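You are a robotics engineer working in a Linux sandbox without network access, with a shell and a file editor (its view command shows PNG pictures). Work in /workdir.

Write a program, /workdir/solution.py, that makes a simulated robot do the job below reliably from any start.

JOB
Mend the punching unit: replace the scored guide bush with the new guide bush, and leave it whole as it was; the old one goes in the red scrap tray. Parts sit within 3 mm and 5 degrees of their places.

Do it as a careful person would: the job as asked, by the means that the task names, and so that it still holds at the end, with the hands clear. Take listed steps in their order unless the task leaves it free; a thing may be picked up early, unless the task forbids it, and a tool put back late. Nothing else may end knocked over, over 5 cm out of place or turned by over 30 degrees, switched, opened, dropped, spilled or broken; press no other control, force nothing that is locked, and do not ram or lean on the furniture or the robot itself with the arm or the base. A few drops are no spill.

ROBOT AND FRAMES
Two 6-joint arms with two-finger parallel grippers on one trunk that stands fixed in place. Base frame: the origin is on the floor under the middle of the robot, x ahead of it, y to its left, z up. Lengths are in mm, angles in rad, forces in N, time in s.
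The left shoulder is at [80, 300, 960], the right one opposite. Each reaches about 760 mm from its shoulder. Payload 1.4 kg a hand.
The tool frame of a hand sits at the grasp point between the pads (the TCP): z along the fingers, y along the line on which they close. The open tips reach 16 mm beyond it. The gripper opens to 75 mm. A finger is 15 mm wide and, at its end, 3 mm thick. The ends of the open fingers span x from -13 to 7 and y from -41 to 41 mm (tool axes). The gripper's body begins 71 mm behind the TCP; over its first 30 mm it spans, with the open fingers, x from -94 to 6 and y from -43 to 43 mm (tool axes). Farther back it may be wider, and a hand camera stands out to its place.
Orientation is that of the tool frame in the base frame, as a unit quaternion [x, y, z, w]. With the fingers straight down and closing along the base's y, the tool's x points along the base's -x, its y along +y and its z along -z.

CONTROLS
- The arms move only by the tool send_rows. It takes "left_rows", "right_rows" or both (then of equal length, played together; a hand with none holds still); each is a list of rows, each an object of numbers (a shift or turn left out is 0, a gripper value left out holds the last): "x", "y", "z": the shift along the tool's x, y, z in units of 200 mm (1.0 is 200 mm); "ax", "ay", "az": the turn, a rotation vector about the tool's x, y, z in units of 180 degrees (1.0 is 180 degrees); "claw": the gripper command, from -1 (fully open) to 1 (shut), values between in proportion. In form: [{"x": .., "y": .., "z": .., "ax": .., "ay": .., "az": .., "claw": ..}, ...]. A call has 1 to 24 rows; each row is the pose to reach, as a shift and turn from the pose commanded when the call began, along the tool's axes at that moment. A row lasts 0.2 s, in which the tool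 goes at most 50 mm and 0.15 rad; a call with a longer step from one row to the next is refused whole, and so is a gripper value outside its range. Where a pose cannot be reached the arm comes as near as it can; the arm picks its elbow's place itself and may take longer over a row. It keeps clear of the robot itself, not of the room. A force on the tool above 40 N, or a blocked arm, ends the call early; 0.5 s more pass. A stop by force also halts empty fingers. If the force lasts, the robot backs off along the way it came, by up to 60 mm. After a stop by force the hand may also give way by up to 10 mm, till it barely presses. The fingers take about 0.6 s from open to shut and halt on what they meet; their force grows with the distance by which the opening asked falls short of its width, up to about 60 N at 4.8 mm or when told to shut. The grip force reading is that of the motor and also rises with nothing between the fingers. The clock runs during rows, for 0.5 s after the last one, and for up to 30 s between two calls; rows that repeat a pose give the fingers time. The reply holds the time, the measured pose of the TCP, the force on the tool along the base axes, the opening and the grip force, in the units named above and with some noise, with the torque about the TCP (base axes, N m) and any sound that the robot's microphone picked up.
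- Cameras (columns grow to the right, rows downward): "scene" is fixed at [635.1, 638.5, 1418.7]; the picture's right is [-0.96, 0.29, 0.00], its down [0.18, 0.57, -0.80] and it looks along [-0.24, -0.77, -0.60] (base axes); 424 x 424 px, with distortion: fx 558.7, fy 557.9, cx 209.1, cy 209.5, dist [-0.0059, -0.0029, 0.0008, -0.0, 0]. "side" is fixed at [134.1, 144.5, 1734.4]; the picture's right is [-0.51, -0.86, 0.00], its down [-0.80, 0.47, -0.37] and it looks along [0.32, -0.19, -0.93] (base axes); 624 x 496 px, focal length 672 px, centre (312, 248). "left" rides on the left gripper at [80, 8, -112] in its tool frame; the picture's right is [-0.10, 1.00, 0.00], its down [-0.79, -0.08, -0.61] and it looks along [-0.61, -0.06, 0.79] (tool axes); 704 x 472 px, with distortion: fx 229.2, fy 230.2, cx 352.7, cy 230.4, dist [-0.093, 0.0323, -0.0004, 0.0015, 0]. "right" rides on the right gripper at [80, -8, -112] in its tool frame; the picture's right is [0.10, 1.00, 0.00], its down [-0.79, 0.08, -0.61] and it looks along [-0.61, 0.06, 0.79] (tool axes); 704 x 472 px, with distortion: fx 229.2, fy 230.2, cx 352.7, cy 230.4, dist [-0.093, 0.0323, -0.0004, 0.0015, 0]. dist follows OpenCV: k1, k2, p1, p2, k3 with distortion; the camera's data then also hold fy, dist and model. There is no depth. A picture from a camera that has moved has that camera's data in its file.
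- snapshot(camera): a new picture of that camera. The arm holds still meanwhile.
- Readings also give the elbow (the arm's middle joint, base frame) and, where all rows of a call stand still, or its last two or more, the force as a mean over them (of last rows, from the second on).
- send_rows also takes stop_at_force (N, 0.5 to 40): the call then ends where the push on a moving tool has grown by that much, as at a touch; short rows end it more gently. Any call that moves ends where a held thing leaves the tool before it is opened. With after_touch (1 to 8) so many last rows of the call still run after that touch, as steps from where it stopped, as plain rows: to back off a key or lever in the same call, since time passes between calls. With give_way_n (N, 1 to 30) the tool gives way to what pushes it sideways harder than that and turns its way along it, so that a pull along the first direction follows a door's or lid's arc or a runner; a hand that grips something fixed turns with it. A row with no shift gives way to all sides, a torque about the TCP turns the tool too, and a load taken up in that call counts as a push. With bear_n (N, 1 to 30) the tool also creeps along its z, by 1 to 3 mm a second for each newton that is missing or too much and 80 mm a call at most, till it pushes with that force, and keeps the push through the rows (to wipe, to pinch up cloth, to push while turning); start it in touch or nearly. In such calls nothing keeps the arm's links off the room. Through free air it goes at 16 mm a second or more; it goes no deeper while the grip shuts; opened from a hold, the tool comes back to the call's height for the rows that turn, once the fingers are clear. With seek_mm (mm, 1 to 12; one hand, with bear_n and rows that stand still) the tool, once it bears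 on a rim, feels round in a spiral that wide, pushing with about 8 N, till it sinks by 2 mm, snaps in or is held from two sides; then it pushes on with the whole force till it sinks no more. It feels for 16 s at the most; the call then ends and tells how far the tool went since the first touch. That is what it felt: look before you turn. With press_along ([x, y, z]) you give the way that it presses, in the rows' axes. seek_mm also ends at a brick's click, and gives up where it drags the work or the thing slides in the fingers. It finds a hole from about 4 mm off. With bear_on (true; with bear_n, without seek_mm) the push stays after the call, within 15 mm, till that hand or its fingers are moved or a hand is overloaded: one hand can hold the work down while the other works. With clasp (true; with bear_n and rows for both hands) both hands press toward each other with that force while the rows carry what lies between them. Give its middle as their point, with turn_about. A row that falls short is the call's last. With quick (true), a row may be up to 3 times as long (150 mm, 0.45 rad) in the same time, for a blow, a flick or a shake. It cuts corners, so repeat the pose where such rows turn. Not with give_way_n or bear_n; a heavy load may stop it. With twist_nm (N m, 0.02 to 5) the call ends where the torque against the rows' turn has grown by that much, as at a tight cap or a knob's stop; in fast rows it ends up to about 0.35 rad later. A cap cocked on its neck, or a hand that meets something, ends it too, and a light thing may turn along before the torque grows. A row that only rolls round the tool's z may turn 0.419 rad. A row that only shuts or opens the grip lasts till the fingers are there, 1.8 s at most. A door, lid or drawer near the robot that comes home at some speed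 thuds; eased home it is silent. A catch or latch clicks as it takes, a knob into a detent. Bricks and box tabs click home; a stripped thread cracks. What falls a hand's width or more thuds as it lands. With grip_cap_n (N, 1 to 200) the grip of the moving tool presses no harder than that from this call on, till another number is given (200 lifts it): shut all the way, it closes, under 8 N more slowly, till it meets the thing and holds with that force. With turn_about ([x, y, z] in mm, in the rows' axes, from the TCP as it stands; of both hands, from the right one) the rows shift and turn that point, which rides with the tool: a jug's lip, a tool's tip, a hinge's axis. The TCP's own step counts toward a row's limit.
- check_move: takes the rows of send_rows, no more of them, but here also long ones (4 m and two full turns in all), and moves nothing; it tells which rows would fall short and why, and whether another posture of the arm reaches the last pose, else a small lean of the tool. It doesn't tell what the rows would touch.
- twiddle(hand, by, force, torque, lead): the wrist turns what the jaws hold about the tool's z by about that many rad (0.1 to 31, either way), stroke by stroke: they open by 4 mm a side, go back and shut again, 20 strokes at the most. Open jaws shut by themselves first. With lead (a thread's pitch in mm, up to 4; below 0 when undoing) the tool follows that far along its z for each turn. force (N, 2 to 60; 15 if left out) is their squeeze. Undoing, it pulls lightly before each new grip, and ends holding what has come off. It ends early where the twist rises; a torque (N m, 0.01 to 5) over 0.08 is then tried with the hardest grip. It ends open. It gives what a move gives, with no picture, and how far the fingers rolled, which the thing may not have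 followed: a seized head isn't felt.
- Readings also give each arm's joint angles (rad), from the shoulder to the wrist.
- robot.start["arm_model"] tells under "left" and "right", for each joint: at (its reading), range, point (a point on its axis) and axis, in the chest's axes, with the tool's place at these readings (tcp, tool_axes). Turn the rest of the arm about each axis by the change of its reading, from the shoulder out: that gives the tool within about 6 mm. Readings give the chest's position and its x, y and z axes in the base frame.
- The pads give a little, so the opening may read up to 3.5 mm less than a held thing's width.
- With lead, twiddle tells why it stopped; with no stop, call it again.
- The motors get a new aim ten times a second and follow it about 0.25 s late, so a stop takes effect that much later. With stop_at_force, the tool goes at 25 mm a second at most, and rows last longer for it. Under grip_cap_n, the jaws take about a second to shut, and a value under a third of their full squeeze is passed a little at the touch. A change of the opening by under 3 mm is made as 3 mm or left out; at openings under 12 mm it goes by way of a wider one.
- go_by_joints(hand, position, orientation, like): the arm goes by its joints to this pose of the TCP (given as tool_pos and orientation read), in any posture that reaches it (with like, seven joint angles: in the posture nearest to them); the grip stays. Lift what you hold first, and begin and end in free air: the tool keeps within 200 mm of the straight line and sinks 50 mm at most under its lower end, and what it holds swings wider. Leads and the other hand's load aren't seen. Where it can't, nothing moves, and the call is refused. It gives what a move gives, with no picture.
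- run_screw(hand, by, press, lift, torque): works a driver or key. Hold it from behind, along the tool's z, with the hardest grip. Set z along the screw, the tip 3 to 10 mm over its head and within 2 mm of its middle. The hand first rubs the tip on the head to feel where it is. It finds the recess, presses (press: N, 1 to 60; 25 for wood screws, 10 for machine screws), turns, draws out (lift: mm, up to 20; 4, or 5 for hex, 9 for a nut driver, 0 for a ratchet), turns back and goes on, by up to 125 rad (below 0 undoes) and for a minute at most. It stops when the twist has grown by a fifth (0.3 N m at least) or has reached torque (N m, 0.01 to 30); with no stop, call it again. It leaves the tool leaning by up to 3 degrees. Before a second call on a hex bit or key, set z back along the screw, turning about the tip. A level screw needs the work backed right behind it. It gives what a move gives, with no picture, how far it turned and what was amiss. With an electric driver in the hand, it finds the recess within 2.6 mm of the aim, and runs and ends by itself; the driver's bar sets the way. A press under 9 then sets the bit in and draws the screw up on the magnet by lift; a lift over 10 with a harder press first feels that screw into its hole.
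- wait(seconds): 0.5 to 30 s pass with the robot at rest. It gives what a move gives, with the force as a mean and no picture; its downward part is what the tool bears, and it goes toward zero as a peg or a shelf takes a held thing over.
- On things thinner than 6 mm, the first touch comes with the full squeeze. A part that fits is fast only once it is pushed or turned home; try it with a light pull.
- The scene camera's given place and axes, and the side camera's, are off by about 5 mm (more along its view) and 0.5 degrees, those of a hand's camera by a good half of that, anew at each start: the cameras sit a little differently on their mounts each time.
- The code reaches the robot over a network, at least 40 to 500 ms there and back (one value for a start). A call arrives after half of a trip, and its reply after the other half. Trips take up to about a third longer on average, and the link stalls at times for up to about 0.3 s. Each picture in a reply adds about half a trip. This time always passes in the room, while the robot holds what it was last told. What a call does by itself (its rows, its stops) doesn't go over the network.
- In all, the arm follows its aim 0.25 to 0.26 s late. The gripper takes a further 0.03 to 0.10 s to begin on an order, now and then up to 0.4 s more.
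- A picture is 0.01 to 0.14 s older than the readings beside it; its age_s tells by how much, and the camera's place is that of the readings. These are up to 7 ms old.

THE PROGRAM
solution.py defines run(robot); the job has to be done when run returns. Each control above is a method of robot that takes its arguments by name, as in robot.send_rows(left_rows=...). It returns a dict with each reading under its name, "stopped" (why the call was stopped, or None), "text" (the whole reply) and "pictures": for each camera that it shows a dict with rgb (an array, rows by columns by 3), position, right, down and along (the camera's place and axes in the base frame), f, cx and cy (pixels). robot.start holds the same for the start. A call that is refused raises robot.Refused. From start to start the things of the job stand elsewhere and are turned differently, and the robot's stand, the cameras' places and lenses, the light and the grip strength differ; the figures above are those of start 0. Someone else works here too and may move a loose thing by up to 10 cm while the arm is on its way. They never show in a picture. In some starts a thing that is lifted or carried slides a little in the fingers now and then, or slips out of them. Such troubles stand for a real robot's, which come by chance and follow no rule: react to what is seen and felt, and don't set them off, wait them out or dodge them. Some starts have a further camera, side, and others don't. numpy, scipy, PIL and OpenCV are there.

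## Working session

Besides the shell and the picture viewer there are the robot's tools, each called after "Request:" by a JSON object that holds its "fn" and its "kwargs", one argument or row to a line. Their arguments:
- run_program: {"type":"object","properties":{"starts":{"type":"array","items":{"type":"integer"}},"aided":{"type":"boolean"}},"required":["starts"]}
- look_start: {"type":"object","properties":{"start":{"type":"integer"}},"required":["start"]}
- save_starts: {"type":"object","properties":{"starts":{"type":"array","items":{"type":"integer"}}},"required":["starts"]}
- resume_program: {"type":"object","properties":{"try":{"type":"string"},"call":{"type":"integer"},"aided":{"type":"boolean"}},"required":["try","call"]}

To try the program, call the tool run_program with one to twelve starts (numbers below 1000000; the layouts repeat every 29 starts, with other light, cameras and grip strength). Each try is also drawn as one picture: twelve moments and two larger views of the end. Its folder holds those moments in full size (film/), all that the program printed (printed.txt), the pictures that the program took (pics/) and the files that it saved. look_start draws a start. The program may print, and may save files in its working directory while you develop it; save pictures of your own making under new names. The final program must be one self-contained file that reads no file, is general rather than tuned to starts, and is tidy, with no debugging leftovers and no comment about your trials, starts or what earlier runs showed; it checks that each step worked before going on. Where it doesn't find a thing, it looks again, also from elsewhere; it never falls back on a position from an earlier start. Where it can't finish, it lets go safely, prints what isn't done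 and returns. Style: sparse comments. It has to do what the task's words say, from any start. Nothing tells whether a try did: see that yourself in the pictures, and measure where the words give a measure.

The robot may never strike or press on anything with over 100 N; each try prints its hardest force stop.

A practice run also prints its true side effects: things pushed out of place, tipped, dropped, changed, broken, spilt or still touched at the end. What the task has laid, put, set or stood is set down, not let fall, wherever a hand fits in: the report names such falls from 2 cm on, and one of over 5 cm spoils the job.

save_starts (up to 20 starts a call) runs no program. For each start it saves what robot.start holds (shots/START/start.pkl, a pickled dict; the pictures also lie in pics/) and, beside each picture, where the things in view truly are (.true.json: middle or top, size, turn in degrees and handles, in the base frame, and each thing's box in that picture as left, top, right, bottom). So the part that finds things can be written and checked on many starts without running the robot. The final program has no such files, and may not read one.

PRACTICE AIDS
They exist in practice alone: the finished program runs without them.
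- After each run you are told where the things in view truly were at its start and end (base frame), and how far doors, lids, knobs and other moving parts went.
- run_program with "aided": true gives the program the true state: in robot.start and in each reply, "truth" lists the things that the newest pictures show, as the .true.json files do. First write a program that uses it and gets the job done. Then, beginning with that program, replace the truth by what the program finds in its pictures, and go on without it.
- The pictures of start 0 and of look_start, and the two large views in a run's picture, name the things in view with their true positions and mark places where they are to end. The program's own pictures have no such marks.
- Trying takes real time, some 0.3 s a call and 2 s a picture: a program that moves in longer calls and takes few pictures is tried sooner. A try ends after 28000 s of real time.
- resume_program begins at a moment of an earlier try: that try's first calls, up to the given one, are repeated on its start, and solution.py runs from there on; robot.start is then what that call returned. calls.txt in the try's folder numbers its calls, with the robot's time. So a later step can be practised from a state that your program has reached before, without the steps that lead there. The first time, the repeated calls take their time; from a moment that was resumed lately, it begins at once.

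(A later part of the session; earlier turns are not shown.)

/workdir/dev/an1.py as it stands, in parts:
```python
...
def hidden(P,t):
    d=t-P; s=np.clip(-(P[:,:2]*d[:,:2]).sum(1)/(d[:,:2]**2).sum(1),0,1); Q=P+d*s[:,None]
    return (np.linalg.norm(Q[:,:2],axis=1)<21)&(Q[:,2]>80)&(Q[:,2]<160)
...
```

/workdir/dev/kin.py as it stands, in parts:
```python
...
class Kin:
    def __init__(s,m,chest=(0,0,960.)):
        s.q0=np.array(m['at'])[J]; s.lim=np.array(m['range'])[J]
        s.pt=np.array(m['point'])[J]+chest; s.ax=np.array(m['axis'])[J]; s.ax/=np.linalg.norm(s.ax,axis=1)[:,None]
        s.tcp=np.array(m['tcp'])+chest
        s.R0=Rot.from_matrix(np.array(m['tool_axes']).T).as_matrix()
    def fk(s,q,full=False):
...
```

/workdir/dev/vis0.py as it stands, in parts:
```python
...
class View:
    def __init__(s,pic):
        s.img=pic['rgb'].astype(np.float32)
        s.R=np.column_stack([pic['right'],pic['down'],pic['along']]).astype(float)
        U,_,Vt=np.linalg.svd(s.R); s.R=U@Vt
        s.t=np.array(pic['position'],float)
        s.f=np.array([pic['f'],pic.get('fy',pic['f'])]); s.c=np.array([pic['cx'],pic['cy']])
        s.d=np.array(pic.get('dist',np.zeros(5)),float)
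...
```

View /tmp/a.png

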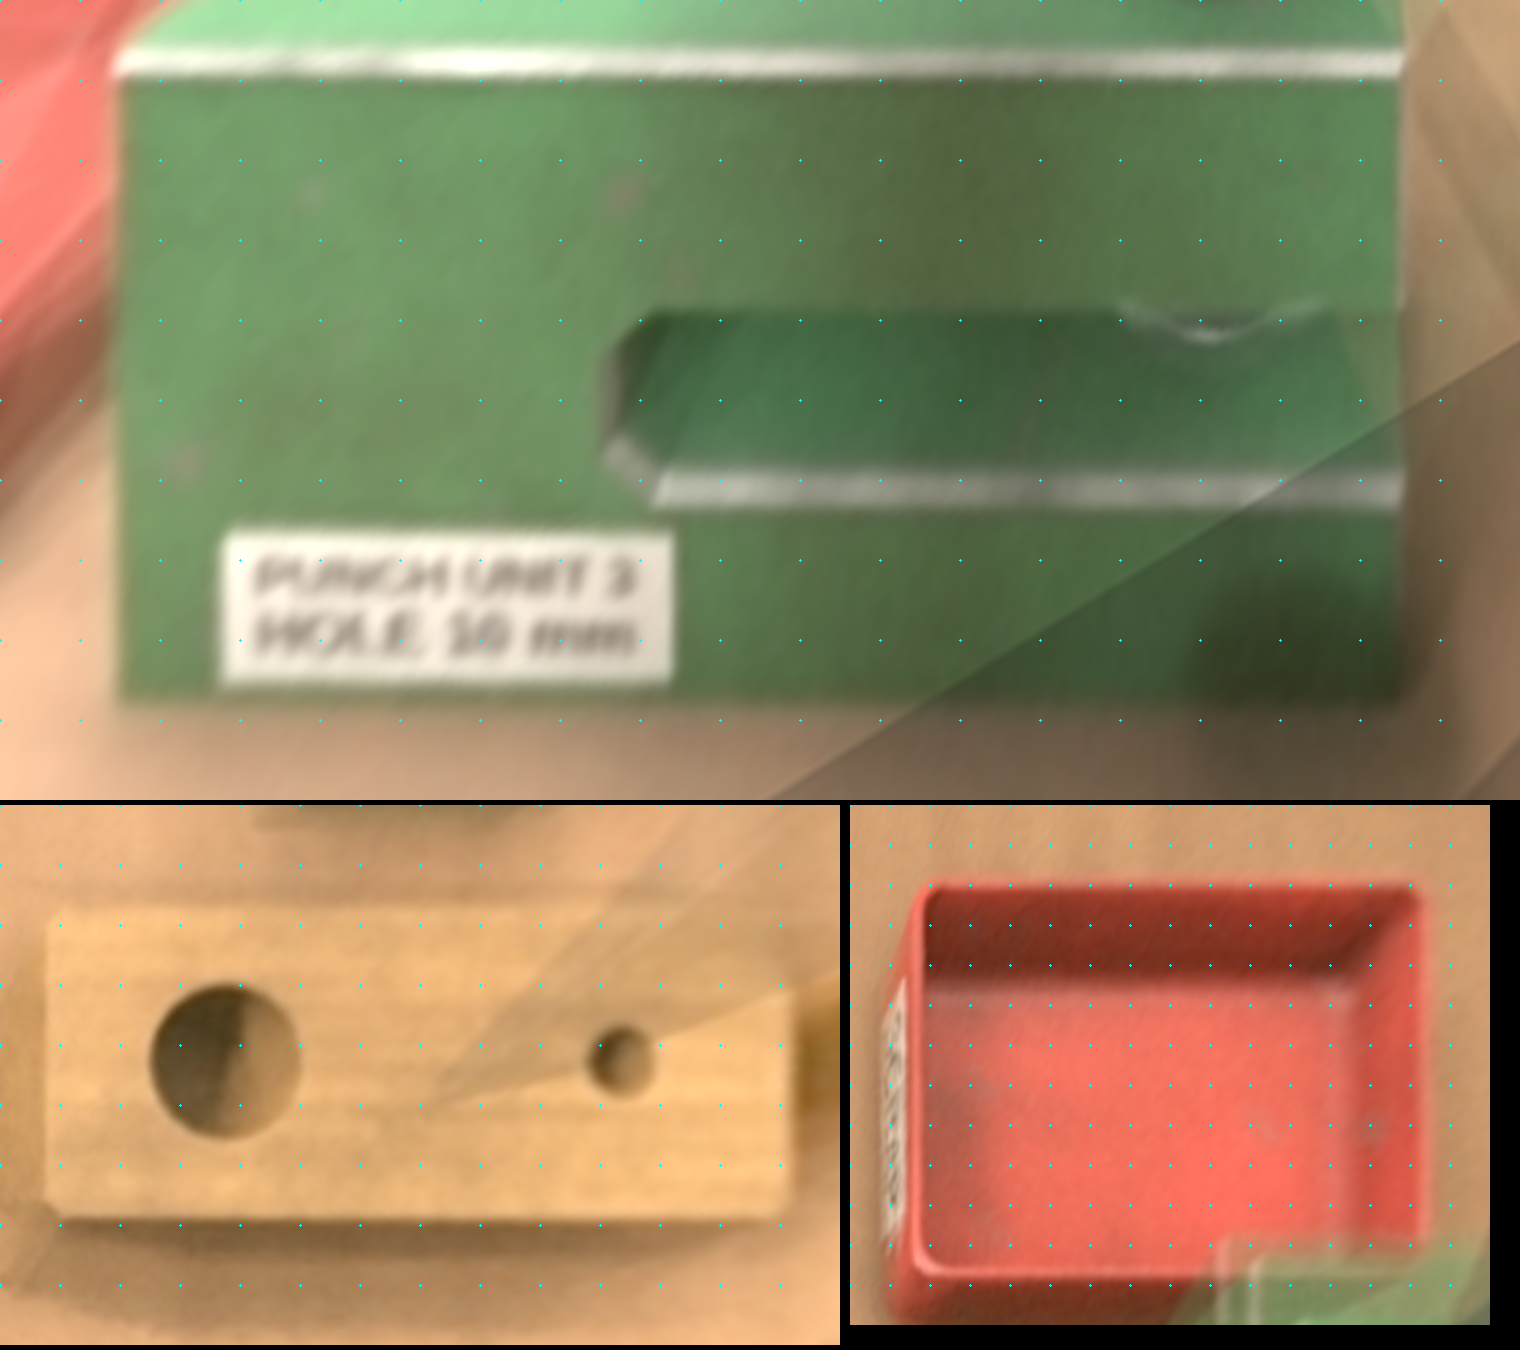

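```bash
cd /workdir
cat > dev/p1_core.py <<'E'
import cv2
import numpy as np
from scipy.spatial.transform import Rotation

X, Y, Z = np.eye(3)
I3 = np.eye(3)
rad = np.radians


def vec(*v):
    return np.array(v, float)


def norm(v):
    return np.linalg.norm(v, axis=-1)


def unit(v):
    return v / (norm(v)[..., None] + 1e-12)


def rot(v):
    return cv2.Rodrigues(np.asarray(v, float))[0]


def rotvec(R):
    return Rotation.from_matrix(R).as_rotvec()


def turn(a):
    return rot(Z * a)


def lean(yaw, pitch):
    """Tool axes with the fingers down, swung forward by pitch and heading along yaw."""
    return turn(yaw) @ rot(-Y * pitch) @ np.diag([-1.0, 1.0, -1.0])


def spread(shift, angle):
    return np.diag(np.r_[np.broadcast_to(shift, 3), rad(np.broadcast_to(angle, 3))] ** 2)


class Picture:
    def __init__(self, pic):
        self.img = pic["rgb"].astype(np.float32)
        self.R = Rotation.from_matrix(np.column_stack([pic["right"], pic["down"], pic["along"]])).as_matrix()
        self.t = np.array(pic["position"], float)
        self.f = vec(pic["f"], pic.get("fy", pic["f"]))
        self.c = vec(pic["cx"], pic["cy"])
        self.dist = np.array(pic.get("dist", np.zeros(5)), float)

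    def project(self, P):
        Q = (P - self.t) @ self.R
        z = np.maximum(Q[..., 2], 1.0)
        x, y = Q[..., 0] / z, Q[..., 1] / z
        r = np.minimum(x * x + y * y, 9.0)
        k1, k2, p1, p2, k3 = self.dist
        g = 1 + r * (k1 + r * (k2 + r * k3))
        uv = np.stack([x * g + 2 * p1 * x * y + p2 * (r + 2 * x * x), y * g + p1 * (r + 2 * y * y) + 2 * p2 * x * y], -1)
        return np.clip(uv * self.f + self.c, -3000, 3000)

    def rays(self, uv):
        K = np.array([[self.f[0], 0, self.c[0]], [0, self.f[1], self.c[1]], [0, 0, 1]])
        xy = cv2.undistortPoints(np.asarray(uv, float).reshape(-1, 1, 2), K, self.dist).reshape(-1, 2)
        return np.c_[xy, np.ones(len(xy))] @ self.R.T

    def on_level(self, uv, z):
        d = self.rays(uv)
        return self.t + d * ((z - self.t[2]) / np.minimum(d[:, 2], -1e-3))[:, None]

    def inside(self, uv, margin=5):
        h, w = self.img.shape[:2]
        return (uv[..., 0] > margin) & (uv[..., 0] < w - 1 - margin) & (uv[..., 1] > margin) & (uv[..., 1] < h - 1 - margin)


def sample(img, uv):
    flat = uv.reshape(-1, 2).astype(np.float32)
    grid = np.resize(flat, (len(flat) // 1024 + 1, 1024, 2))
    out = cv2.remap(img, grid, None, cv2.INTER_LINEAR, borderMode=cv2.BORDER_REPLICATE)
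    return out.reshape((-1,) + img.shape[2:])[:len(flat)].reshape(uv.shape[:-1] + img.shape[2:])


# An outline has one row per point: place, tangent, way inward, colour gained inward, 1 for a thin line.
ANY, GREEN, RED = vec(0, 0, 0), vec(-1, 1, 0), vec(1, -1, 0)
DARK, YELLOW = -vec(0.3, 0.3, 0.3), vec(0, 1, -1)


def marks(P, T, D, colour, thin=0):
    cols = [np.broadcast_to(np.asarray(a, float), P.shape) for a in (P, T, D, colour)]
    return np.hstack(cols + [np.full((len(P), 1), float(thin))])


def line(a, b, inward, colour, thin=0, step=3.0, trim=2.0):
    a, b = vec(*a), vec(*b)
    length = norm(b - a)
    s = np.linspace(trim, length - trim, max(2, int(length / step)))
    return marks(a + s[:, None] * unit(b - a), unit(b - a), inward, colour, thin)


def normals(pic, edges, R, p):
    P = edges[:, :3] @ R.T + p
    uv = pic.project(P)
    along = unit(pic.project(P + 0.2 * edges[:, 3:6] @ R.T) - uv)
    n = along[:, ::-1] * (1, -1)
    n *= np.sign((n * (pic.project(P + 0.2 * edges[:, 6:9] @ R.T) - uv)).sum(1))[:, None]
    return P, uv, n


def edge_strength(pic, edges, uv, n, s):
    """How much each point looks like its edge, at the half-pixel offsets s along the normal."""
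    wide = np.arange(s[0] - 2.5, s[-1] + 2.6, 0.5)
    at = uv[:, None] + wide[:, None] * n[:, None]
    side = (n[:, ::-1] * (1, -1))[:, None]
    row = sum(sample(pic.img, at + k * side) for k in (-1.2, 0, 1.2)) / 3
    step = row[:, 7:-3] + row[:, 6:-4] - row[:, 4:-6] - row[:, 3:-7]
    groove = row[:, 10:] + row[:, :-10] - 2 * row[:, 5:-5]
    change = np.where(edges[:, 12, None, None] > 0, groove, step)
    colour = edges[:, None, 9:12]
    strength = np.where(norm(colour) > 0, (change * colour).sum(2), 0.4 * norm(change))
    return strength / (row[:, 7:-3].mean(2) + row[:, 3:-7].mean(2) + row.mean((1, 2))[:, None] + 30) * 3


def fit_pose(pic, outline, R, p, cov, pivot=None, hidden=None, reaches=(5, 3, 2, 2), start=None):
    """Pulls a body's outline onto the picture's edges. cov is the doubt in its shift and its turn about pivot."""
    pivot = p if pivot is None else pivot
    prior = np.linalg.inv(cov)
    x = np.zeros(6) if start is None else start.copy()

    def pose(x):
        Q = rot(x[3:])
        return Q @ R, pivot + Q @ (p - pivot) + x[:3]

    info, share, count = prior, 0.0, 0
    for reach in reaches:
        R1, p1 = pose(x)
        edges = outline(R1.T @ (pic.t - p1))
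        P, uv, n = normals(pic, edges, R1, p1)
        seen = pic.inside(uv) if hidden is None else pic.inside(uv) & ~hidden(P)
        if seen.sum() < 8:
            return Fit(*pose(x), x, cov, 0.0, 0)
        edges, uv, n = edges[seen], uv[seen], n[seen]
        s = np.arange(-reach - 0.5, reach + 0.6, 0.5)
        e = edge_strength(pic, edges, uv, n, s)
        peak = (e[:, 1:-1] >= e[:, :-2]) & (e[:, 1:-1] >= e[:, 2:])
        k = (e[:, 1:-1] * peak * (1 - 0.5 * (s[1:-1] / reach) ** 2)).argmax(1) + 1
        i = np.arange(len(k))
        a, b, c = e[i, k - 1], e[i, k], e[i, k + 1]
        goal = uv + n * (s[k] + 0.5 * np.clip((a - c) / (2 * (a - 2 * b + c) - 1e-9), -1, 1))[:, None]
        weight = np.clip(b / 0.25, 0, 1) * (b > 0.06) * peak[i, k - 1]

        def miss(x):
            R2, p2 = pose(x)
            return ((pic.project(edges[:, :3] @ R2.T + p2) - goal) * n).sum(1)

        for _ in range(3):
            r = miss(x)
            J = np.column_stack([(miss(x + h) - r) / h.sum() for h in np.diag([1e-2] * 3 + [1e-4] * 3)])
            w = weight / (1 + (r / max(0.5, reach / 4)) ** 2) / 0.7 ** 2
            info = J.T @ (J * w[:, None]) + prior
            x = x - np.linalg.solve(info, J.T @ (w * r) + prior @ x)
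        good = (weight > 0) & (np.abs(miss(x)) < 0.9)
        share, count = good.mean(), int(good.sum())
    return Fit(*pose(x), x, np.linalg.inv(info), share, count)


class Fit:
    def __init__(self, R, p, x, cov, share, count):
        self.R, self.p, self.x, self.cov, self.share, self.count = R, p, x, cov, share, count


# The unit's own frame is the world: origin on the bench under the punch, y from the nose to the back, z up.
TOP, NOSE, BACK, HALF, BEVEL = 82.0, -26.0, 137.0, 26.0, 1.5


def frame_outline(eye):
    s = 1.0 if eye[0] > 0 else -1.0
    w, b, face = HALF - BEVEL, BEVEL, s * HALF
    out = [line((-s * w, NOSE, TOP), (-s * w, BACK, TOP), s * X, GREEN),
           line((s * (HALF - b / 2), NOSE, TOP - b / 2), (s * (HALF - b / 2), BACK, TOP - b / 2), Z, GREEN, 1)]
    if eye[1] < BACK:
        out.append(line((-w, BACK, TOP), (w, BACK, TOP), -Y, GREEN))
    if eye[1] > NOSE:
        out.append(line((-w, NOSE, TOP), (w, NOSE, TOP), Y, GREEN))
    if abs(eye[0]) > HALF + 15:
        out += [line((face, BACK - b, b), (face, BACK - b, TOP - b), -Y, GREEN),
                line((face, NOSE + b, b), (face, BACK - b, b), Z, GREEN),
                line((face, NOSE + b, 52), (face, NOSE + b, TOP - b), Y, GREEN),
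                line((face, NOSE + b, b), (face, NOSE + b, 26), Y, GREEN),
                line((s * (HALF - b / 2), NOSE, 27.25), (s * (HALF - b / 2), 66, 27.25), Z, GREEN, 1)]
        if s < 0:
            out += [line((face, 66, 24), (face, 122, 24), -Z, -DARK), line((face, 66, 4.3), (face, 66, 24), Y, -DARK),
                    line((face, 122.3, 4.3), (face, 122.3, 24), -Y, -DARK)]
    return np.vstack(out)


def seek_frame(pic, hidden, reach=56):
    """Rough shift and turn of the frame's outline that best fits the green in the picture."""
    soft = cv2.GaussianBlur(pic.img, (0, 0), 1)
    green = np.clip((soft[..., 1] - soft[..., 0]) / (soft.sum(2) + 20) * 10, 0, 1)
    green = cv2.GaussianBlur(green, (0, 0), 2)
    edges = frame_outline(pic.t)
    edges = edges[(edges[:, 12] == 0) & (edges[:, 10] == 1) & ~hidden(edges[:, :3])]
    middle = vec(0, 55, 50)
    sight = unit(middle - pic.t)
    shifts = np.mgrid[-reach:reach + 1:2, -reach:reach + 1:2].reshape(2, -1).T
    found = []
    for roll in rad([-8, -4, 0, 4, 8]):
        for depth in (-24, -12, 0, 12, 24):
            R = rot(sight * roll)
            p = middle - R @ middle + sight * depth
            _, uv, n = normals(pic, edges, R, p)
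            at = uv + shifts[:, None]
            score = (sample(green, at + 3 * n) - sample(green, at - 3 * n)).mean(1)
            centre = pic.project(middle) + shifts[score.argmax()]
            swing = rot(np.cross(sight, unit(pic.rays(centre)[0])))
            found.append((score.max(), swing @ R, pic.t + swing @ (p - pic.t)))
    return [f[1:] for f in sorted(found, key=lambda f: -f[0])[:4]]


class Arm:
    def __init__(self, model, chest):
        keep = [i for i, a in enumerate(model["axis"]) if norm(vec(*a)) > 0.5]
        self.keep = keep
        self.q0 = vec(*model["at"])[keep]
        self.limits = np.array(model["range"])[keep]
        self.points = np.array(model["point"])[keep] + chest
        self.axes = unit(np.array(model["axis"])[keep])
        self.tcp = vec(*model["tcp"]) + chest
        self.R0 = Rotation.from_matrix(np.array(model["tool_axes"]).T).as_matrix()

    def forward(self, q):
        R, t, points, axes = I3, np.zeros(3), [], []
        for point, axis, a in zip(self.points, self.axes, q - self.q0):
            points.append(R @ point + t)
            axes.append(R @ axis)
            Q = rot(axis * a)
            t, R = t + R @ (point - Q @ point), R @ Q
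        p = R @ self.tcp + t
        return p, R @ self.R0, np.vstack([np.cross(axes, p - np.array(points)).T, np.array(axes).T])

    def inverse(self, p, R, q):
        scale = vec(1, 1, 1, 200, 200, 200)
        for _ in range(40):
            p1, R1, J = self.forward(q)
            e = np.r_[p - p1, rotvec(R @ R1.T)] * scale
            if norm(e) < 0.01:
                break
            J = J * scale[:, None]
            dq = np.linalg.solve(J.T @ J + 4 * np.eye(6), J.T @ e)
            q = np.clip(q + dq * min(1, 0.4 / np.abs(dq).max()), self.limits[:, 0], self.limits[:, 1])
        return q, norm(e)
E
cat > dev/h0.py <<'E'


import pickle
LOG=[]
class Hand:
    def __init__(self, robot, side):
        self.robot, self.side = robot, side
        self.arm = Arm(robot.start["arm_model"][side], vec(*robot.start["chest position"]))
        self.shoulder = self.arm.points[0]
        self.take(robot.start)
        self.aim_p, self.aim_R = self.p.copy(), self.R.copy()
        pic = Picture(robot.start["pictures"][side])
        self.cam_R, self.cam_t = self.R.T @ pic.R, self.R.T @ (pic.t - self.p)
        self.mount = self.cam_t.copy()
        self.origin, self.error = np.zeros(3), np.zeros(7)
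        self.doubt = np.diag(np.r_[[15.0] * 3, rad([4, 4, 4, 4])] ** 2)
        self.last_look = self.p.copy()

    def take(self, reply):
        self.reply = reply
        self.p = vec(*reply[self.side + "_tool_pos"])
        self.R = Rotation.from_quat(reply[self.side + "_orientation"]).as_matrix()
        self.q = vec(*reply[self.side + "_joint angles"])[self.arm.keep]
        self.force = vec(*reply[self.side + "_ft_force"])
        self.gap = reply[self.side + "_finger_gap"]

    def swing(self, p):
        return turn(np.arctan2(p[1] - self.shoulder[1], p[0] - self.shoulder[0]))

    def to_world(self, p, R, error=None):
        e = self.error if error is None else error
        A, W = self.swing(p), turn(-e[6])
        return W @ (p + A @ e[:3] - self.origin), W @ rot(A @ e[3:6]) @ R

    def to_read(self, p, R):
        W = turn(self.error[6])
        true = W @ p + self.origin
        A = self.swing(true - self.swing(true) @ self.error[:3])
        return true - A @ self.error[:3], rot(-A @ self.error[3:6]) @ W @ R

    def pose(self):
        return self.to_world(self.p, self.R)

    def heading(self, p):
        d = p - self.to_world(self.shoulder, I3, self.error * [0, 0, 0, 0, 0, 0, 1])[0]
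        return np.arctan2(d[1], d[0])

    def send(self, poses, claw=None, **options):
        for i in range(0, len(poses), 24):
            rows = []
            for p, R in poses[i:i + 24]:
                shift, twist = self.aim_R.T @ (p - self.aim_p) / 200, rotvec(self.aim_R.T @ R) / np.pi
                rows.append(dict(zip(("x", "y", "z", "ax", "ay", "az"), map(float, np.r_[shift, twist]))))
                if claw is not None:
                    rows[-1]["claw"] = float(claw)
            self.take(self.robot.send_rows(**{self.side + "_rows": rows}, **options))
            self.aim_p, self.aim_R = p, R
            LOG.append(('send',self.side,self.reply,p,R))
            if self.reply['stopped'] or 'out of reach' in self.reply['text']:
                print('STOP',self.reply['stopped'],[l for l in self.reply['text'].split('\n') if 'out of reach' in l])
                self.aim_p, self.aim_R = self.p.copy(), self.R.copy()
                return False
        return True

    def path(self, p, R, step=25.0, start=None):
        p0, R0 = start or (self.aim_p, self.aim_R)
        twist = rotvec(R @ R0.T)
        n = int(max(1, np.ceil(norm(p - p0) / step), np.ceil(norm(twist) / 0.1)))
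        return [(p0 + (p - p0) * k / n, rot(twist * k / n) @ R0) for k in range(1, n + 1)]

    def move(self, p, R, step=25.0, **options):
        return self.send(self.path(*self.to_read(p, R), step), **options)

    def look(self, hidden=None, tag=''):
        raw = self.robot.snapshot(camera=self.side)
        pic = Picture(raw["pictures"][self.side])
        R = pic.R @ self.cam_R.T
        p = pic.t - R @ self.cam_t
        moved = norm(p - self.last_look)
        self.last_look = p
        self.doubt += np.diag(np.r_[[1.2 + 0.02 * moved] * 3, rad([0.15 + 0.004 * moved] * 3), 0] ** 2)

        def place(error):
            tcp, axes = self.to_world(p, R, error)
            pic.R, pic.t = axes @ self.cam_R, tcp + axes @ self.mount
            pic.tcp, pic.axes = tcp, axes
            return tcp, axes

        steps = np.diag([1e-2] * 3 + [1e-4] * 4)
        near = [place(self.error + h) for h in steps]
        tcp, axes = place(self.error)
        H = -np.column_stack([np.r_[a - tcp, rotvec(A @ axes.T)] / h.sum() for (a, A), h in zip(near, steps)])
        cov = H @ self.doubt @ H.T
        def hid(P):
            d=pic.t-P; s=np.clip(-(P[:,:2]*d[:,:2]).sum(1)/(d[:,:2]**2).sum(1),0,1); Q=P+d*s[:,None]
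            return (norm(Q[:,:2])<21)&(Q[:,2]>80)&(Q[:,2]<160)
        fit = fit_pose(pic, frame_outline, I3, np.zeros(3), cov, tcp, hid, (7, 4, 2, 2))
        if fit.share < 0.75:
            for R1, p1 in seek_frame(pic, hid):
                start = np.r_[p1 - tcp + R1 @ tcp, rotvec(R1)]
                other = fit_pose(pic, frame_outline, I3, np.zeros(3), cov, tcp, hid, (8, 5, 3, 2, 2), start)
                fit = other if other.count > fit.count else fit
        if fit.share > 0.6:
            K = self.doubt @ H.T @ np.linalg.inv(cov)
            want = tcp - fit.R.T @ fit.x[:3], fit.R.T @ axes
            for _ in range(3):
                a, A = place(self.error)
                self.error = self.error - K @ np.r_[want[0] - a, rotvec(want[1] @ A.T)]
            self.doubt = self.doubt - K @ (cov - fit.cov) @ K.T
        place(self.error)
        LOG.append(('look',tag,raw,self.reply,dict(R=pic.R,t=pic.t,tcp=pic.tcp,axes=pic.axes,share=fit.share,x=fit.x,error=self.error.copy(),p=p,Rr=R,aim=self.aim_p.copy(),gap=self.gap)))
        pic.fit=fit
        return pic
E
cat > dev/e3.py <<'E'
def run(robot):
    try: go(robot)
    finally: pickle.dump(LOG,open('log.pkl','wb'))
def go(robot):
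    L=Hand(robot,'left'); H=Hand(robot,'right')
    L.send(L.path(vec(290,400,1040),lean(0.3,0.1)))
    H.origin=vec(483,-122,740)
    def at(p,pitch=20,yaw=0): 
        p=vec(*p); return p,lean(H.heading(p)+rad(yaw),rad(pitch))
    H.move(*at((-30,20,220))); H.look(tag='first')
    # finger stereo
    for k,p in enumerate([(-20,-20,230),(-20,30,240),(-10,80,220)]):
        H.move(*at(p,30))
        for g in (75,55,35,20):
            H.send([(H.aim_p,H.aim_R)]*4,claw=1-g/37.5); H.look(tag=f'gap{g}')
    rng=np.random.default_rng(0)
    p0,R0=at((0,70,130)); H.move(p0+Z*40,R0,claw=1); H.look(); pr,Rr=H.to_read(p0,R0)
    def jp(q): return H.arm.forward(q)[:2]
    def rel(q,q0):
        p,R=jp(q); a,A=jp(q0); return tp+(p-a),R@A.T@Rr
    for mode in ('d1','d2','uni','none'):
        for k in range(8):
            tp=pr+rng.uniform(-3,3,3)
            q,_=H.arm.inverse(tp,Rr,H.q)
            if mode=='d1':
                poses=H.path(tp,Rr)+[rel(q+(-1)**i*0.022*(1-i/18)*vec(1,1,-1,-1,1,1),q) for i in range(19)]
            if mode=='d2':
                poses=H.path(tp,Rr)+[rel(q+(-1)**(i//2)*0.014*(1-(i//2)/10)*vec(1,1,-1,-1,1,1),q) for i in range(22)]
            if mode=='uni':
                J=H.arm.forward(q)[2]; d=np.sign(np.linalg.solve(J,vec(0,0,-1,0,0,0))); d[[0,4,5]]=1
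                up=rel(q-d*vec(.025,.025,.05,.05,.025,.025),q)
                poses=H.path(*up)+[up]+H.path(tp,Rr,3,up)
            if mode=='none': poses=H.path(tp,Rr)
            H.send(poses); H.look(tag=mode)
            if k%4==3:
                for j in range(3):
                    H.send(H.path(H.aim_p-Z*5,Rr,3)); H.look(tag=mode+'_down')
    for pitch in (10,20,30):
        p,R=at((0,80,115),pitch); H.move(p,R); H.look(); H.move(p-Z*8,R,4); H.look()
        for k in range(10):
            H.send(H.path(H.aim_p-Z*2,H.aim_R)+[(H.aim_p-Z*2,H.aim_R)]*2); H.look(tag=f'touch{pitch}')
            if H.force[2]>12: break
        H.move(p+Z*15,R)
E
cat dev/p1_core.py dev/h0.py dev/e3.py > solution.py
```

```text
(no output)
```

Request:
{"fn": "run_program", "kwargs": {
  "starts": [0,7]
}}

```text
start 0: the program ran to its end; ended at 238 s after 219 calls; force stops 0; side effects: none; picture: runs/006_start0/film.png
truly, at the start (base frame, mm): guide bush middle [415.0, -159.0, 767.0], turned -17.0 degrees; stripper spring middle [483.0, -122.0, 849.0], turned -90.0 degrees; spring collar middle [483.0, -122.0, 871.0], turned -90.0 degrees; headed punch middle [483.0, -122.0, 838.0], turned -90.0 degrees; scored guide bush middle [483.0, -122.0, 811.0], turned -90.0 degrees; red scrap tray top [473.0, 100.0, 744.0], turned -90.0 degrees; blue plug gauge middle [425.0, 297.0, 773.0], turned -90.0 degrees; green plug gauge middle [449.0, 253.0, 773.0], turned -90.0 degrees; white plug gauge middle [473.0, 297.0, 773.0], turned -90.0 degrees; tool block middle [463.0, -215.0, 755.0], turned -90.0 degrees; red plug gauge middle [497.0, 253.0, 773.0], turned -90.0 degrees; gauge block middle [473.0, 275.0, 751.0], turned -90.0 degrees; yellow plug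 gauge middle [521.0, 297.0, 773.0], turned -90.0 degrees; punching unit frame middle [483.0, -66.0, 781.0], turned -90.0 degrees; stamped bracket middle [417.0, 470.0, 751.0], turned -90.0 degrees; scrap tray middle [473.0, 100.0, 754.0], turned -90.0 degrees
truly, at the end (base frame, mm): guide bush middle [415.0, -159.0, 767.0], turned -17.0 degrees; stripper spring middle [483.0, -122.0, 849.0], turned -90.0 degrees; spring collar middle [483.0, -122.0, 871.0], turned -90.0 degrees; headed punch middle [483.0, -122.0, 838.0], turned -90.0 degrees; scored guide bush middle [483.0, -122.0, 811.0], turned -90.0 degrees; red scrap tray top [473.0, 100.0, 744.0], turned -90.0 degrees; punching unit frame middle [483.0, -66.0, 781.0], turned -90.0 degrees; scrap tray middle [473.0, 100.0, 754.0], turned -90.0 degrees; tool block middle [463.0, -215.0, 755.0], turned -90.0 degrees; leaflet middle [678.0, -166.0, 873.0], turned -92.0 degrees; red plug gauge middle [497.0, 253.0, 773.0], turned -90.0 degrees; green plug gauge middle [449.0, 253.0, 773.0], turned -90.0 degrees; blue plug gauge middle [425.0, 297.0, 773.0], turned -90.0 degrees; gauge block middle [473.0, 275.0, 751.0], turned -90.0 degrees; stamped bracket middle [417.0, 470.0, 751.0], turned -90.0 degrees; white plug gauge middle [473.0, 297.0, 773.0], turned -90.0 degrees

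start 7: the program ran to its end; ended at 303 s after 219 calls; force stops 0; side effects: none; picture: runs/006_start7/film.png
truly, at the start (base frame, mm): guide bush middle [403.0, -129.0, 767.0], turned 112.0 degrees; stripper spring middle [483.0, -122.0, 849.0], turned -90.0 degrees; spring collar middle [483.0, -122.0, 871.0], turned -90.0 degrees; headed punch middle [483.0, -122.0, 838.0], turned -90.0 degrees; scored guide bush middle [483.0, -122.0, 811.0], turned -90.0 degrees; red scrap tray top [473.0, 100.0, 744.0], turned -90.0 degrees; tool block middle [463.0, -215.0, 755.0], turned -90.0 degrees; punching unit frame middle [483.0, -66.0, 781.0], turned -90.0 degrees; scrap tray middle [473.0, 100.0, 754.0], turned -90.0 degrees; green plug gauge middle [449.0, 253.0, 773.0], turned -90.0 degrees; blue plug gauge middle [425.0, 297.0, 773.0], turned -90.0 degrees; red plug gauge middle [497.0, 253.0, 773.0], turned -90.0 degrees; white plug gauge middle [473.0, 297.0, 773.0], turned -90.0 degrees; gauge block middle [473.0, 275.0, 751.0], turned -90.0 degrees; leaflet middle [662.0, -140.0, 873.0], turned -89.0 degrees; yellow plug gauge middle [521.0, 297.0, 773.0], turned -90.0 degrees
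truly, at the end (base frame, mm): guide bush middle [403.0, -129.0, 767.0], turned 112.0 degrees; stripper spring middle [483.0, -122.0, 849.0], turned -90.0 degrees; spring collar middle [483.0, -122.0, 871.0], turned -90.0 degrees; headed punch middle [483.0, -122.0, 838.0], turned -90.0 degrees; scored guide bush middle [483.0, -122.0, 811.0], turned -90.0 degrees; red scrap tray top [473.0, 100.0, 744.0], turned -90.0 degrees; punching unit frame middle [483.0, -66.0, 781.0], turned -90.0 degrees; scrap tray middle [473.0, 100.0, 754.0], turned -90.0 degrees; tool block middle [463.0, -215.0, 755.0], turned -90.0 degrees; leaflet middle [662.0, -140.0, 873.0], turned -89.0 degrees; red plug gauge middle [497.0, 253.0, 773.0], turned -90.0 degrees; green plug gauge middle [449.0, 253.0, 773.0], turned -90.0 degrees; blue plug gauge middle [425.0, 297.0, 773.0], turned -90.0 degrees; stamped bracket middle [417.0, 470.0, 751.0], turned -90.0 degrees; white plug gauge middle [473.0, 297.0, 773.0], turned -90.0 degrees; gauge block middle [473.0, 275.0, 751.0], turned -90.0 degrees
```

```bash
cd /workdir; cat > dev/an6.py <<'E'
import sys,pickle; sys.path.insert(0,'/workdir/dev')
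from p1_core import *
np.set_printoptions(precision=1,suppress=True,linewidth=190)
for s in (0,7):
    L=pickle.load(open(f'/workdir/runs/006_start{s}/log.pkl','rb'))
    looks=[l for l in L if l[0]=='look']
    print('start',s,'min share',min(l[4]['share'] for l in looks),'err',looks[-1][4]['error'][:3],np.degrees(looks[-1][4]['error'][3:]))
    for mode in ('d1','d2','uni','none'):
        a=np.array([np.r_[l[4]['p']-l[4]['aim'],l[4]['tcp']-l[4]['aim']] for l in looks if l[1]==mode])
        print(mode,'read mean',a[:,:3].mean(0),'std',a[:,:3].std(0).round(2).tolist(),'true std',a[:,3:].std(0).round(2).tolist())
        b=np.array([l[4]['tcp']-l[4]['aim'] for l in looks if l[1]==mode+'_down']).reshape(2,3,3)-a[[3,7],None,3:]
        print('    down',*b.reshape(-1,3))
    if s==0:
      for l in looks:
        if l[1].startswith('touch'):
            d=l[4]; print(l[1],'aimz',(d['aim'][2]-740).round(1),'read',(d['p']-[483,-122,740]),'true',d['tcp'],'pitch',np.degrees(np.arccos(-d['axes'][2,2])).round(1),'f',l[3]['right_ft_force'])
E
python3 dev/an6.py
```

```text
start 0 min share 0.8928571428571429 err [-9.  -0.3  1.1] [ 0.1  0.6 -2.1  0.4]
d1 read mean [-1.2 -0.4 -2.2] std [0.74, 0.77, 1.83] true std [0.71, 0.62, 1.85]
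    down [0.4 0.2 4.8] [0.6 0.5 7.3] [0.  0.4 8.2] [0.8 0.5 2.9] [1.6 1.1 7.3] [ 2.8  2.  10. ]
d2 read mean [-1.4 -0.3 -2.3] std [0.96, 0.74, 1.72] true std [1.11, 0.7, 1.71]
    down [1.1 0.8 5.2] [1.9 1.3 8. ] [ 2.2  1.6 10.3] [1.4 0.7 3.8] [1.2 0.7 4.4] [0.9 0.8 6.2]
uni read mean [ 1.5 -0.8  4.9] std [0.68, 0.56, 1.88] true std [0.67, 0.43, 1.98]
    down [-0.   1.   1.6] [1.4 2.  3.7] [1.1 1.9 4.6] [0.1 0.4 2.6] [0.9 1.  6.1] [0.4 1.5 6. ]
none read mean [0.6 1.7 2.6] std [1.1, 1.0, 2.68] true std [1.36, 1.62, 2.68]
    down [-2.4 -1.5  0.7] [-2.7 -1.6  1.3] [-1.8 -0.8  3.8] [0.6 0.3 5. ] [-0.4 -0.1  4.5] [-0.8 -0.2  4.7]
touch10 aimz 102.0 read [  4.3  86.9 107.5] true [  0.6  79.7 110.6] pitch 10.3 f [1.5, 1.0, 0.9]
touch10 aimz 100.0 read [  4.5  87.  106.1] true [  1.  80. 109.] pitch 10.4 f [1.4, 0.6, 0.2]
touch10 aimz 98.0 read [  4.4  87.3 105.3] true [  1.1  80.1 108.3] pitch 10.4 f [1.4, 0.8, 1.1]
touch10 aimz 96.0 read [  4.7  87.7 103.9] true [  1.4  80.5 107.1] pitch 10.5 f [0.9, 1.1, 1.3]
touch10 aimz 94.0 read [  4.5  87.5 100.9] true [  1.   80.3 103.9] pitch 10.4 f [1.5, 0.6, 0.6]
touch10 aimz 92.0 read [  5.   87.7 100.3] true [  1.3  80.5 103.3] pitch 10.5 f [4.6, 2.1, 2.8]
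touch10 aimz 90.0 read [  4.8  87.7 100.1] true [  1.3  80.5 103.3] pitch 10.5 f [4.2, 2.4, 4.9]
touch10 aimz 88.0 read [  4.9  87.7 100. ] true [  1.3  80.5 103.3] pitch 10.5 f [5.9, 2.4, 6.3]
touch10 aimz 86.0 read [  4.9  87.7 100. ] true [  1.3  80.5 103.3] pitch 10.5 f [5.9, 3.3, 6.4]
touch10 aimz 84.0 read [ 5.1 87.6 99.7] true [  1.3  80.5 103.3] pitch 10.6 f [5.2, 2.5, 7.7]
touch20 aimz 103.4 read [  4.6  86.4 101.4] true [ -0.9  80.4 103.2] pitch 19.2 f [3.1, 2.4, 1.4]
touch20 aimz 101.4 read [  4.3  86.5 101.2] true [ -1.   80.5 103.2] pitch 19.4 f [4.0, 2.3, 2.2]
touch20 aimz 99.4 read [  4.3  86.7 101.1] true [ -1.   80.5 103.2] pitch 19.4 f [4.0, 3.3, 1.8]
touch20 aimz 97.4 read [  4.3  86.  101.1] true [ -1.1  80.5 103.3] pitch 19.5 f [2.0, 2.3, 3.5]
touch20 aimz 95.4 read [  4.5  85.9 100.9] true [ -1.   80.5 103.1] pitch 19.5 f [3.4, 2.1, 2.9]
touch20 aimz 93.4 read [  4.3  86.  100.8] true [ -1.   80.5 103.2] pitch 19.5 f [2.6, 1.4, 3.7]
touch20 aimz 91.4 read [  4.4  86.  100.7] true [ -1.   80.5 103.2] pitch 19.6 f [1.8, 0.3, 4.4]
touch20 aimz 89.4 read [  4.4  85.9 100.5] true [ -1.1  80.5 103.2] pitch 19.7 f [2.9, 2.3, 5.3]
touch20 aimz 87.4 read [  4.2  86.3 100.5] true [ -1.1  80.5 103.2] pitch 19.7 f [3.2, 2.0, 7.1]
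touch20 aimz 85.4 read [  4.2  86.3 100.3] true [ -1.1  80.5 103.2] pitch 19.7 f [2.7, 2.2, 6.7]
touch30 aimz 105.0 read [  5.6  87.5 101.7] true [ -1.3  82.7 102.1] pitch 29.2 f [1.6, 1.7, 0.9]
touch30 aimz 103.0 read [  6.6  87.8 101.4] true [ -0.4  82.9 102.1] pitch 29.5 f [2.7, 0.9, 0.4]
touch30 aimz 101.0 read [  6.6  87.9 101.2] true [ -0.4  82.9 102. ] pitch 29.6 f [2.1, 2.4, 2.2]
touch30 aimz 99.0 read [  6.6  87.9 101.1] true [ -0.3  82.9 101.9] pitch 29.6 f [2.3, 2.1, 3.8]
touch30 aimz 97.0 read [  6.7  87.8 101. ] true [ -0.3  82.9 102. ] pitch 29.6 f [0.1, 1.1, 3.3]
touch30 aimz 95.0 read [  6.8  87.8 101.2] true [ -0.2  82.9 102. ] pitch 29.8 f [2.9, 1.1, 4.1]
touch30 aimz 93.0 read [  7.   88.1 101.1] true [ -0.   83.1 102. ] pitch 29.9 f [1.6, 2.1, 4.7]
touch30 aimz 91.0 read [  7.   87.9 100.9] true [  0.2  83.2 101.9] pitch 30.0 f [1.8, 1.6, 4.7]
touch30 aimz 89.0 read [  7.4  88.5 100.8] true [  0.8  83.5 101.8] pitch 30.5 f [-0.8, 0.9, 5.9]
touch30 aimz 87.0 read [  8.5  88.9 100.6] true [  1.6  83.9 101.8] pitch 30.8 f [-0.5, 0.2, 4.5]
start 7 min share 0.8804780876494024 err [ -0.8  -2.8 -11. ] [ 1.9  2.6 -1.6  0.4]
d1 read mean [-0.6 -0.  -1.9] std [0.44, 0.28, 1.79] true std [0.43, 0.36, 1.89]
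    down [0.3 0.3 5.1] [0.2 0.3 6.5] [1.3 1.  9.5] [0.3 0.2 4.6] [1.3 0.8 7.3] [ 1.7  1.1 10.1]
d2 read mean [-1.  -0.4 -2.5] std [0.59, 0.53, 1.41] true std [0.69, 0.45, 1.5]
    down [0.6 0.3 3.7] [0.9 0.6 5.6] [1.1 0.7 7.6] [0.8 0.4 4.4] [0.8 0.5 7.1] [1.3 0.8 8.2]
uni read mean [ 0.4 -1.2  3. ] std [0.53, 0.45, 2.17] true std [0.54, 0.41, 2.35]
    down [0.6 0.7 2. ] [0.1 0.7 3. ] [0.5 1.3 4.6] [0.7 1.1 3.1] [1.3 1.6 5.5] [1.4 1.7 7.1]
none read mean [0.7 1.1 3.7] std [1.3, 1.01, 1.95] true std [1.53, 1.67, 2.06]
    down [-2.6 -1.6  1.7] [-2.9 -1.6  3. ] [-2.7 -1.4  4.6] [-0.  -0.   4.4] [-0.7 -0.4  5.1] [-0.6 -0.2  6.9]
```

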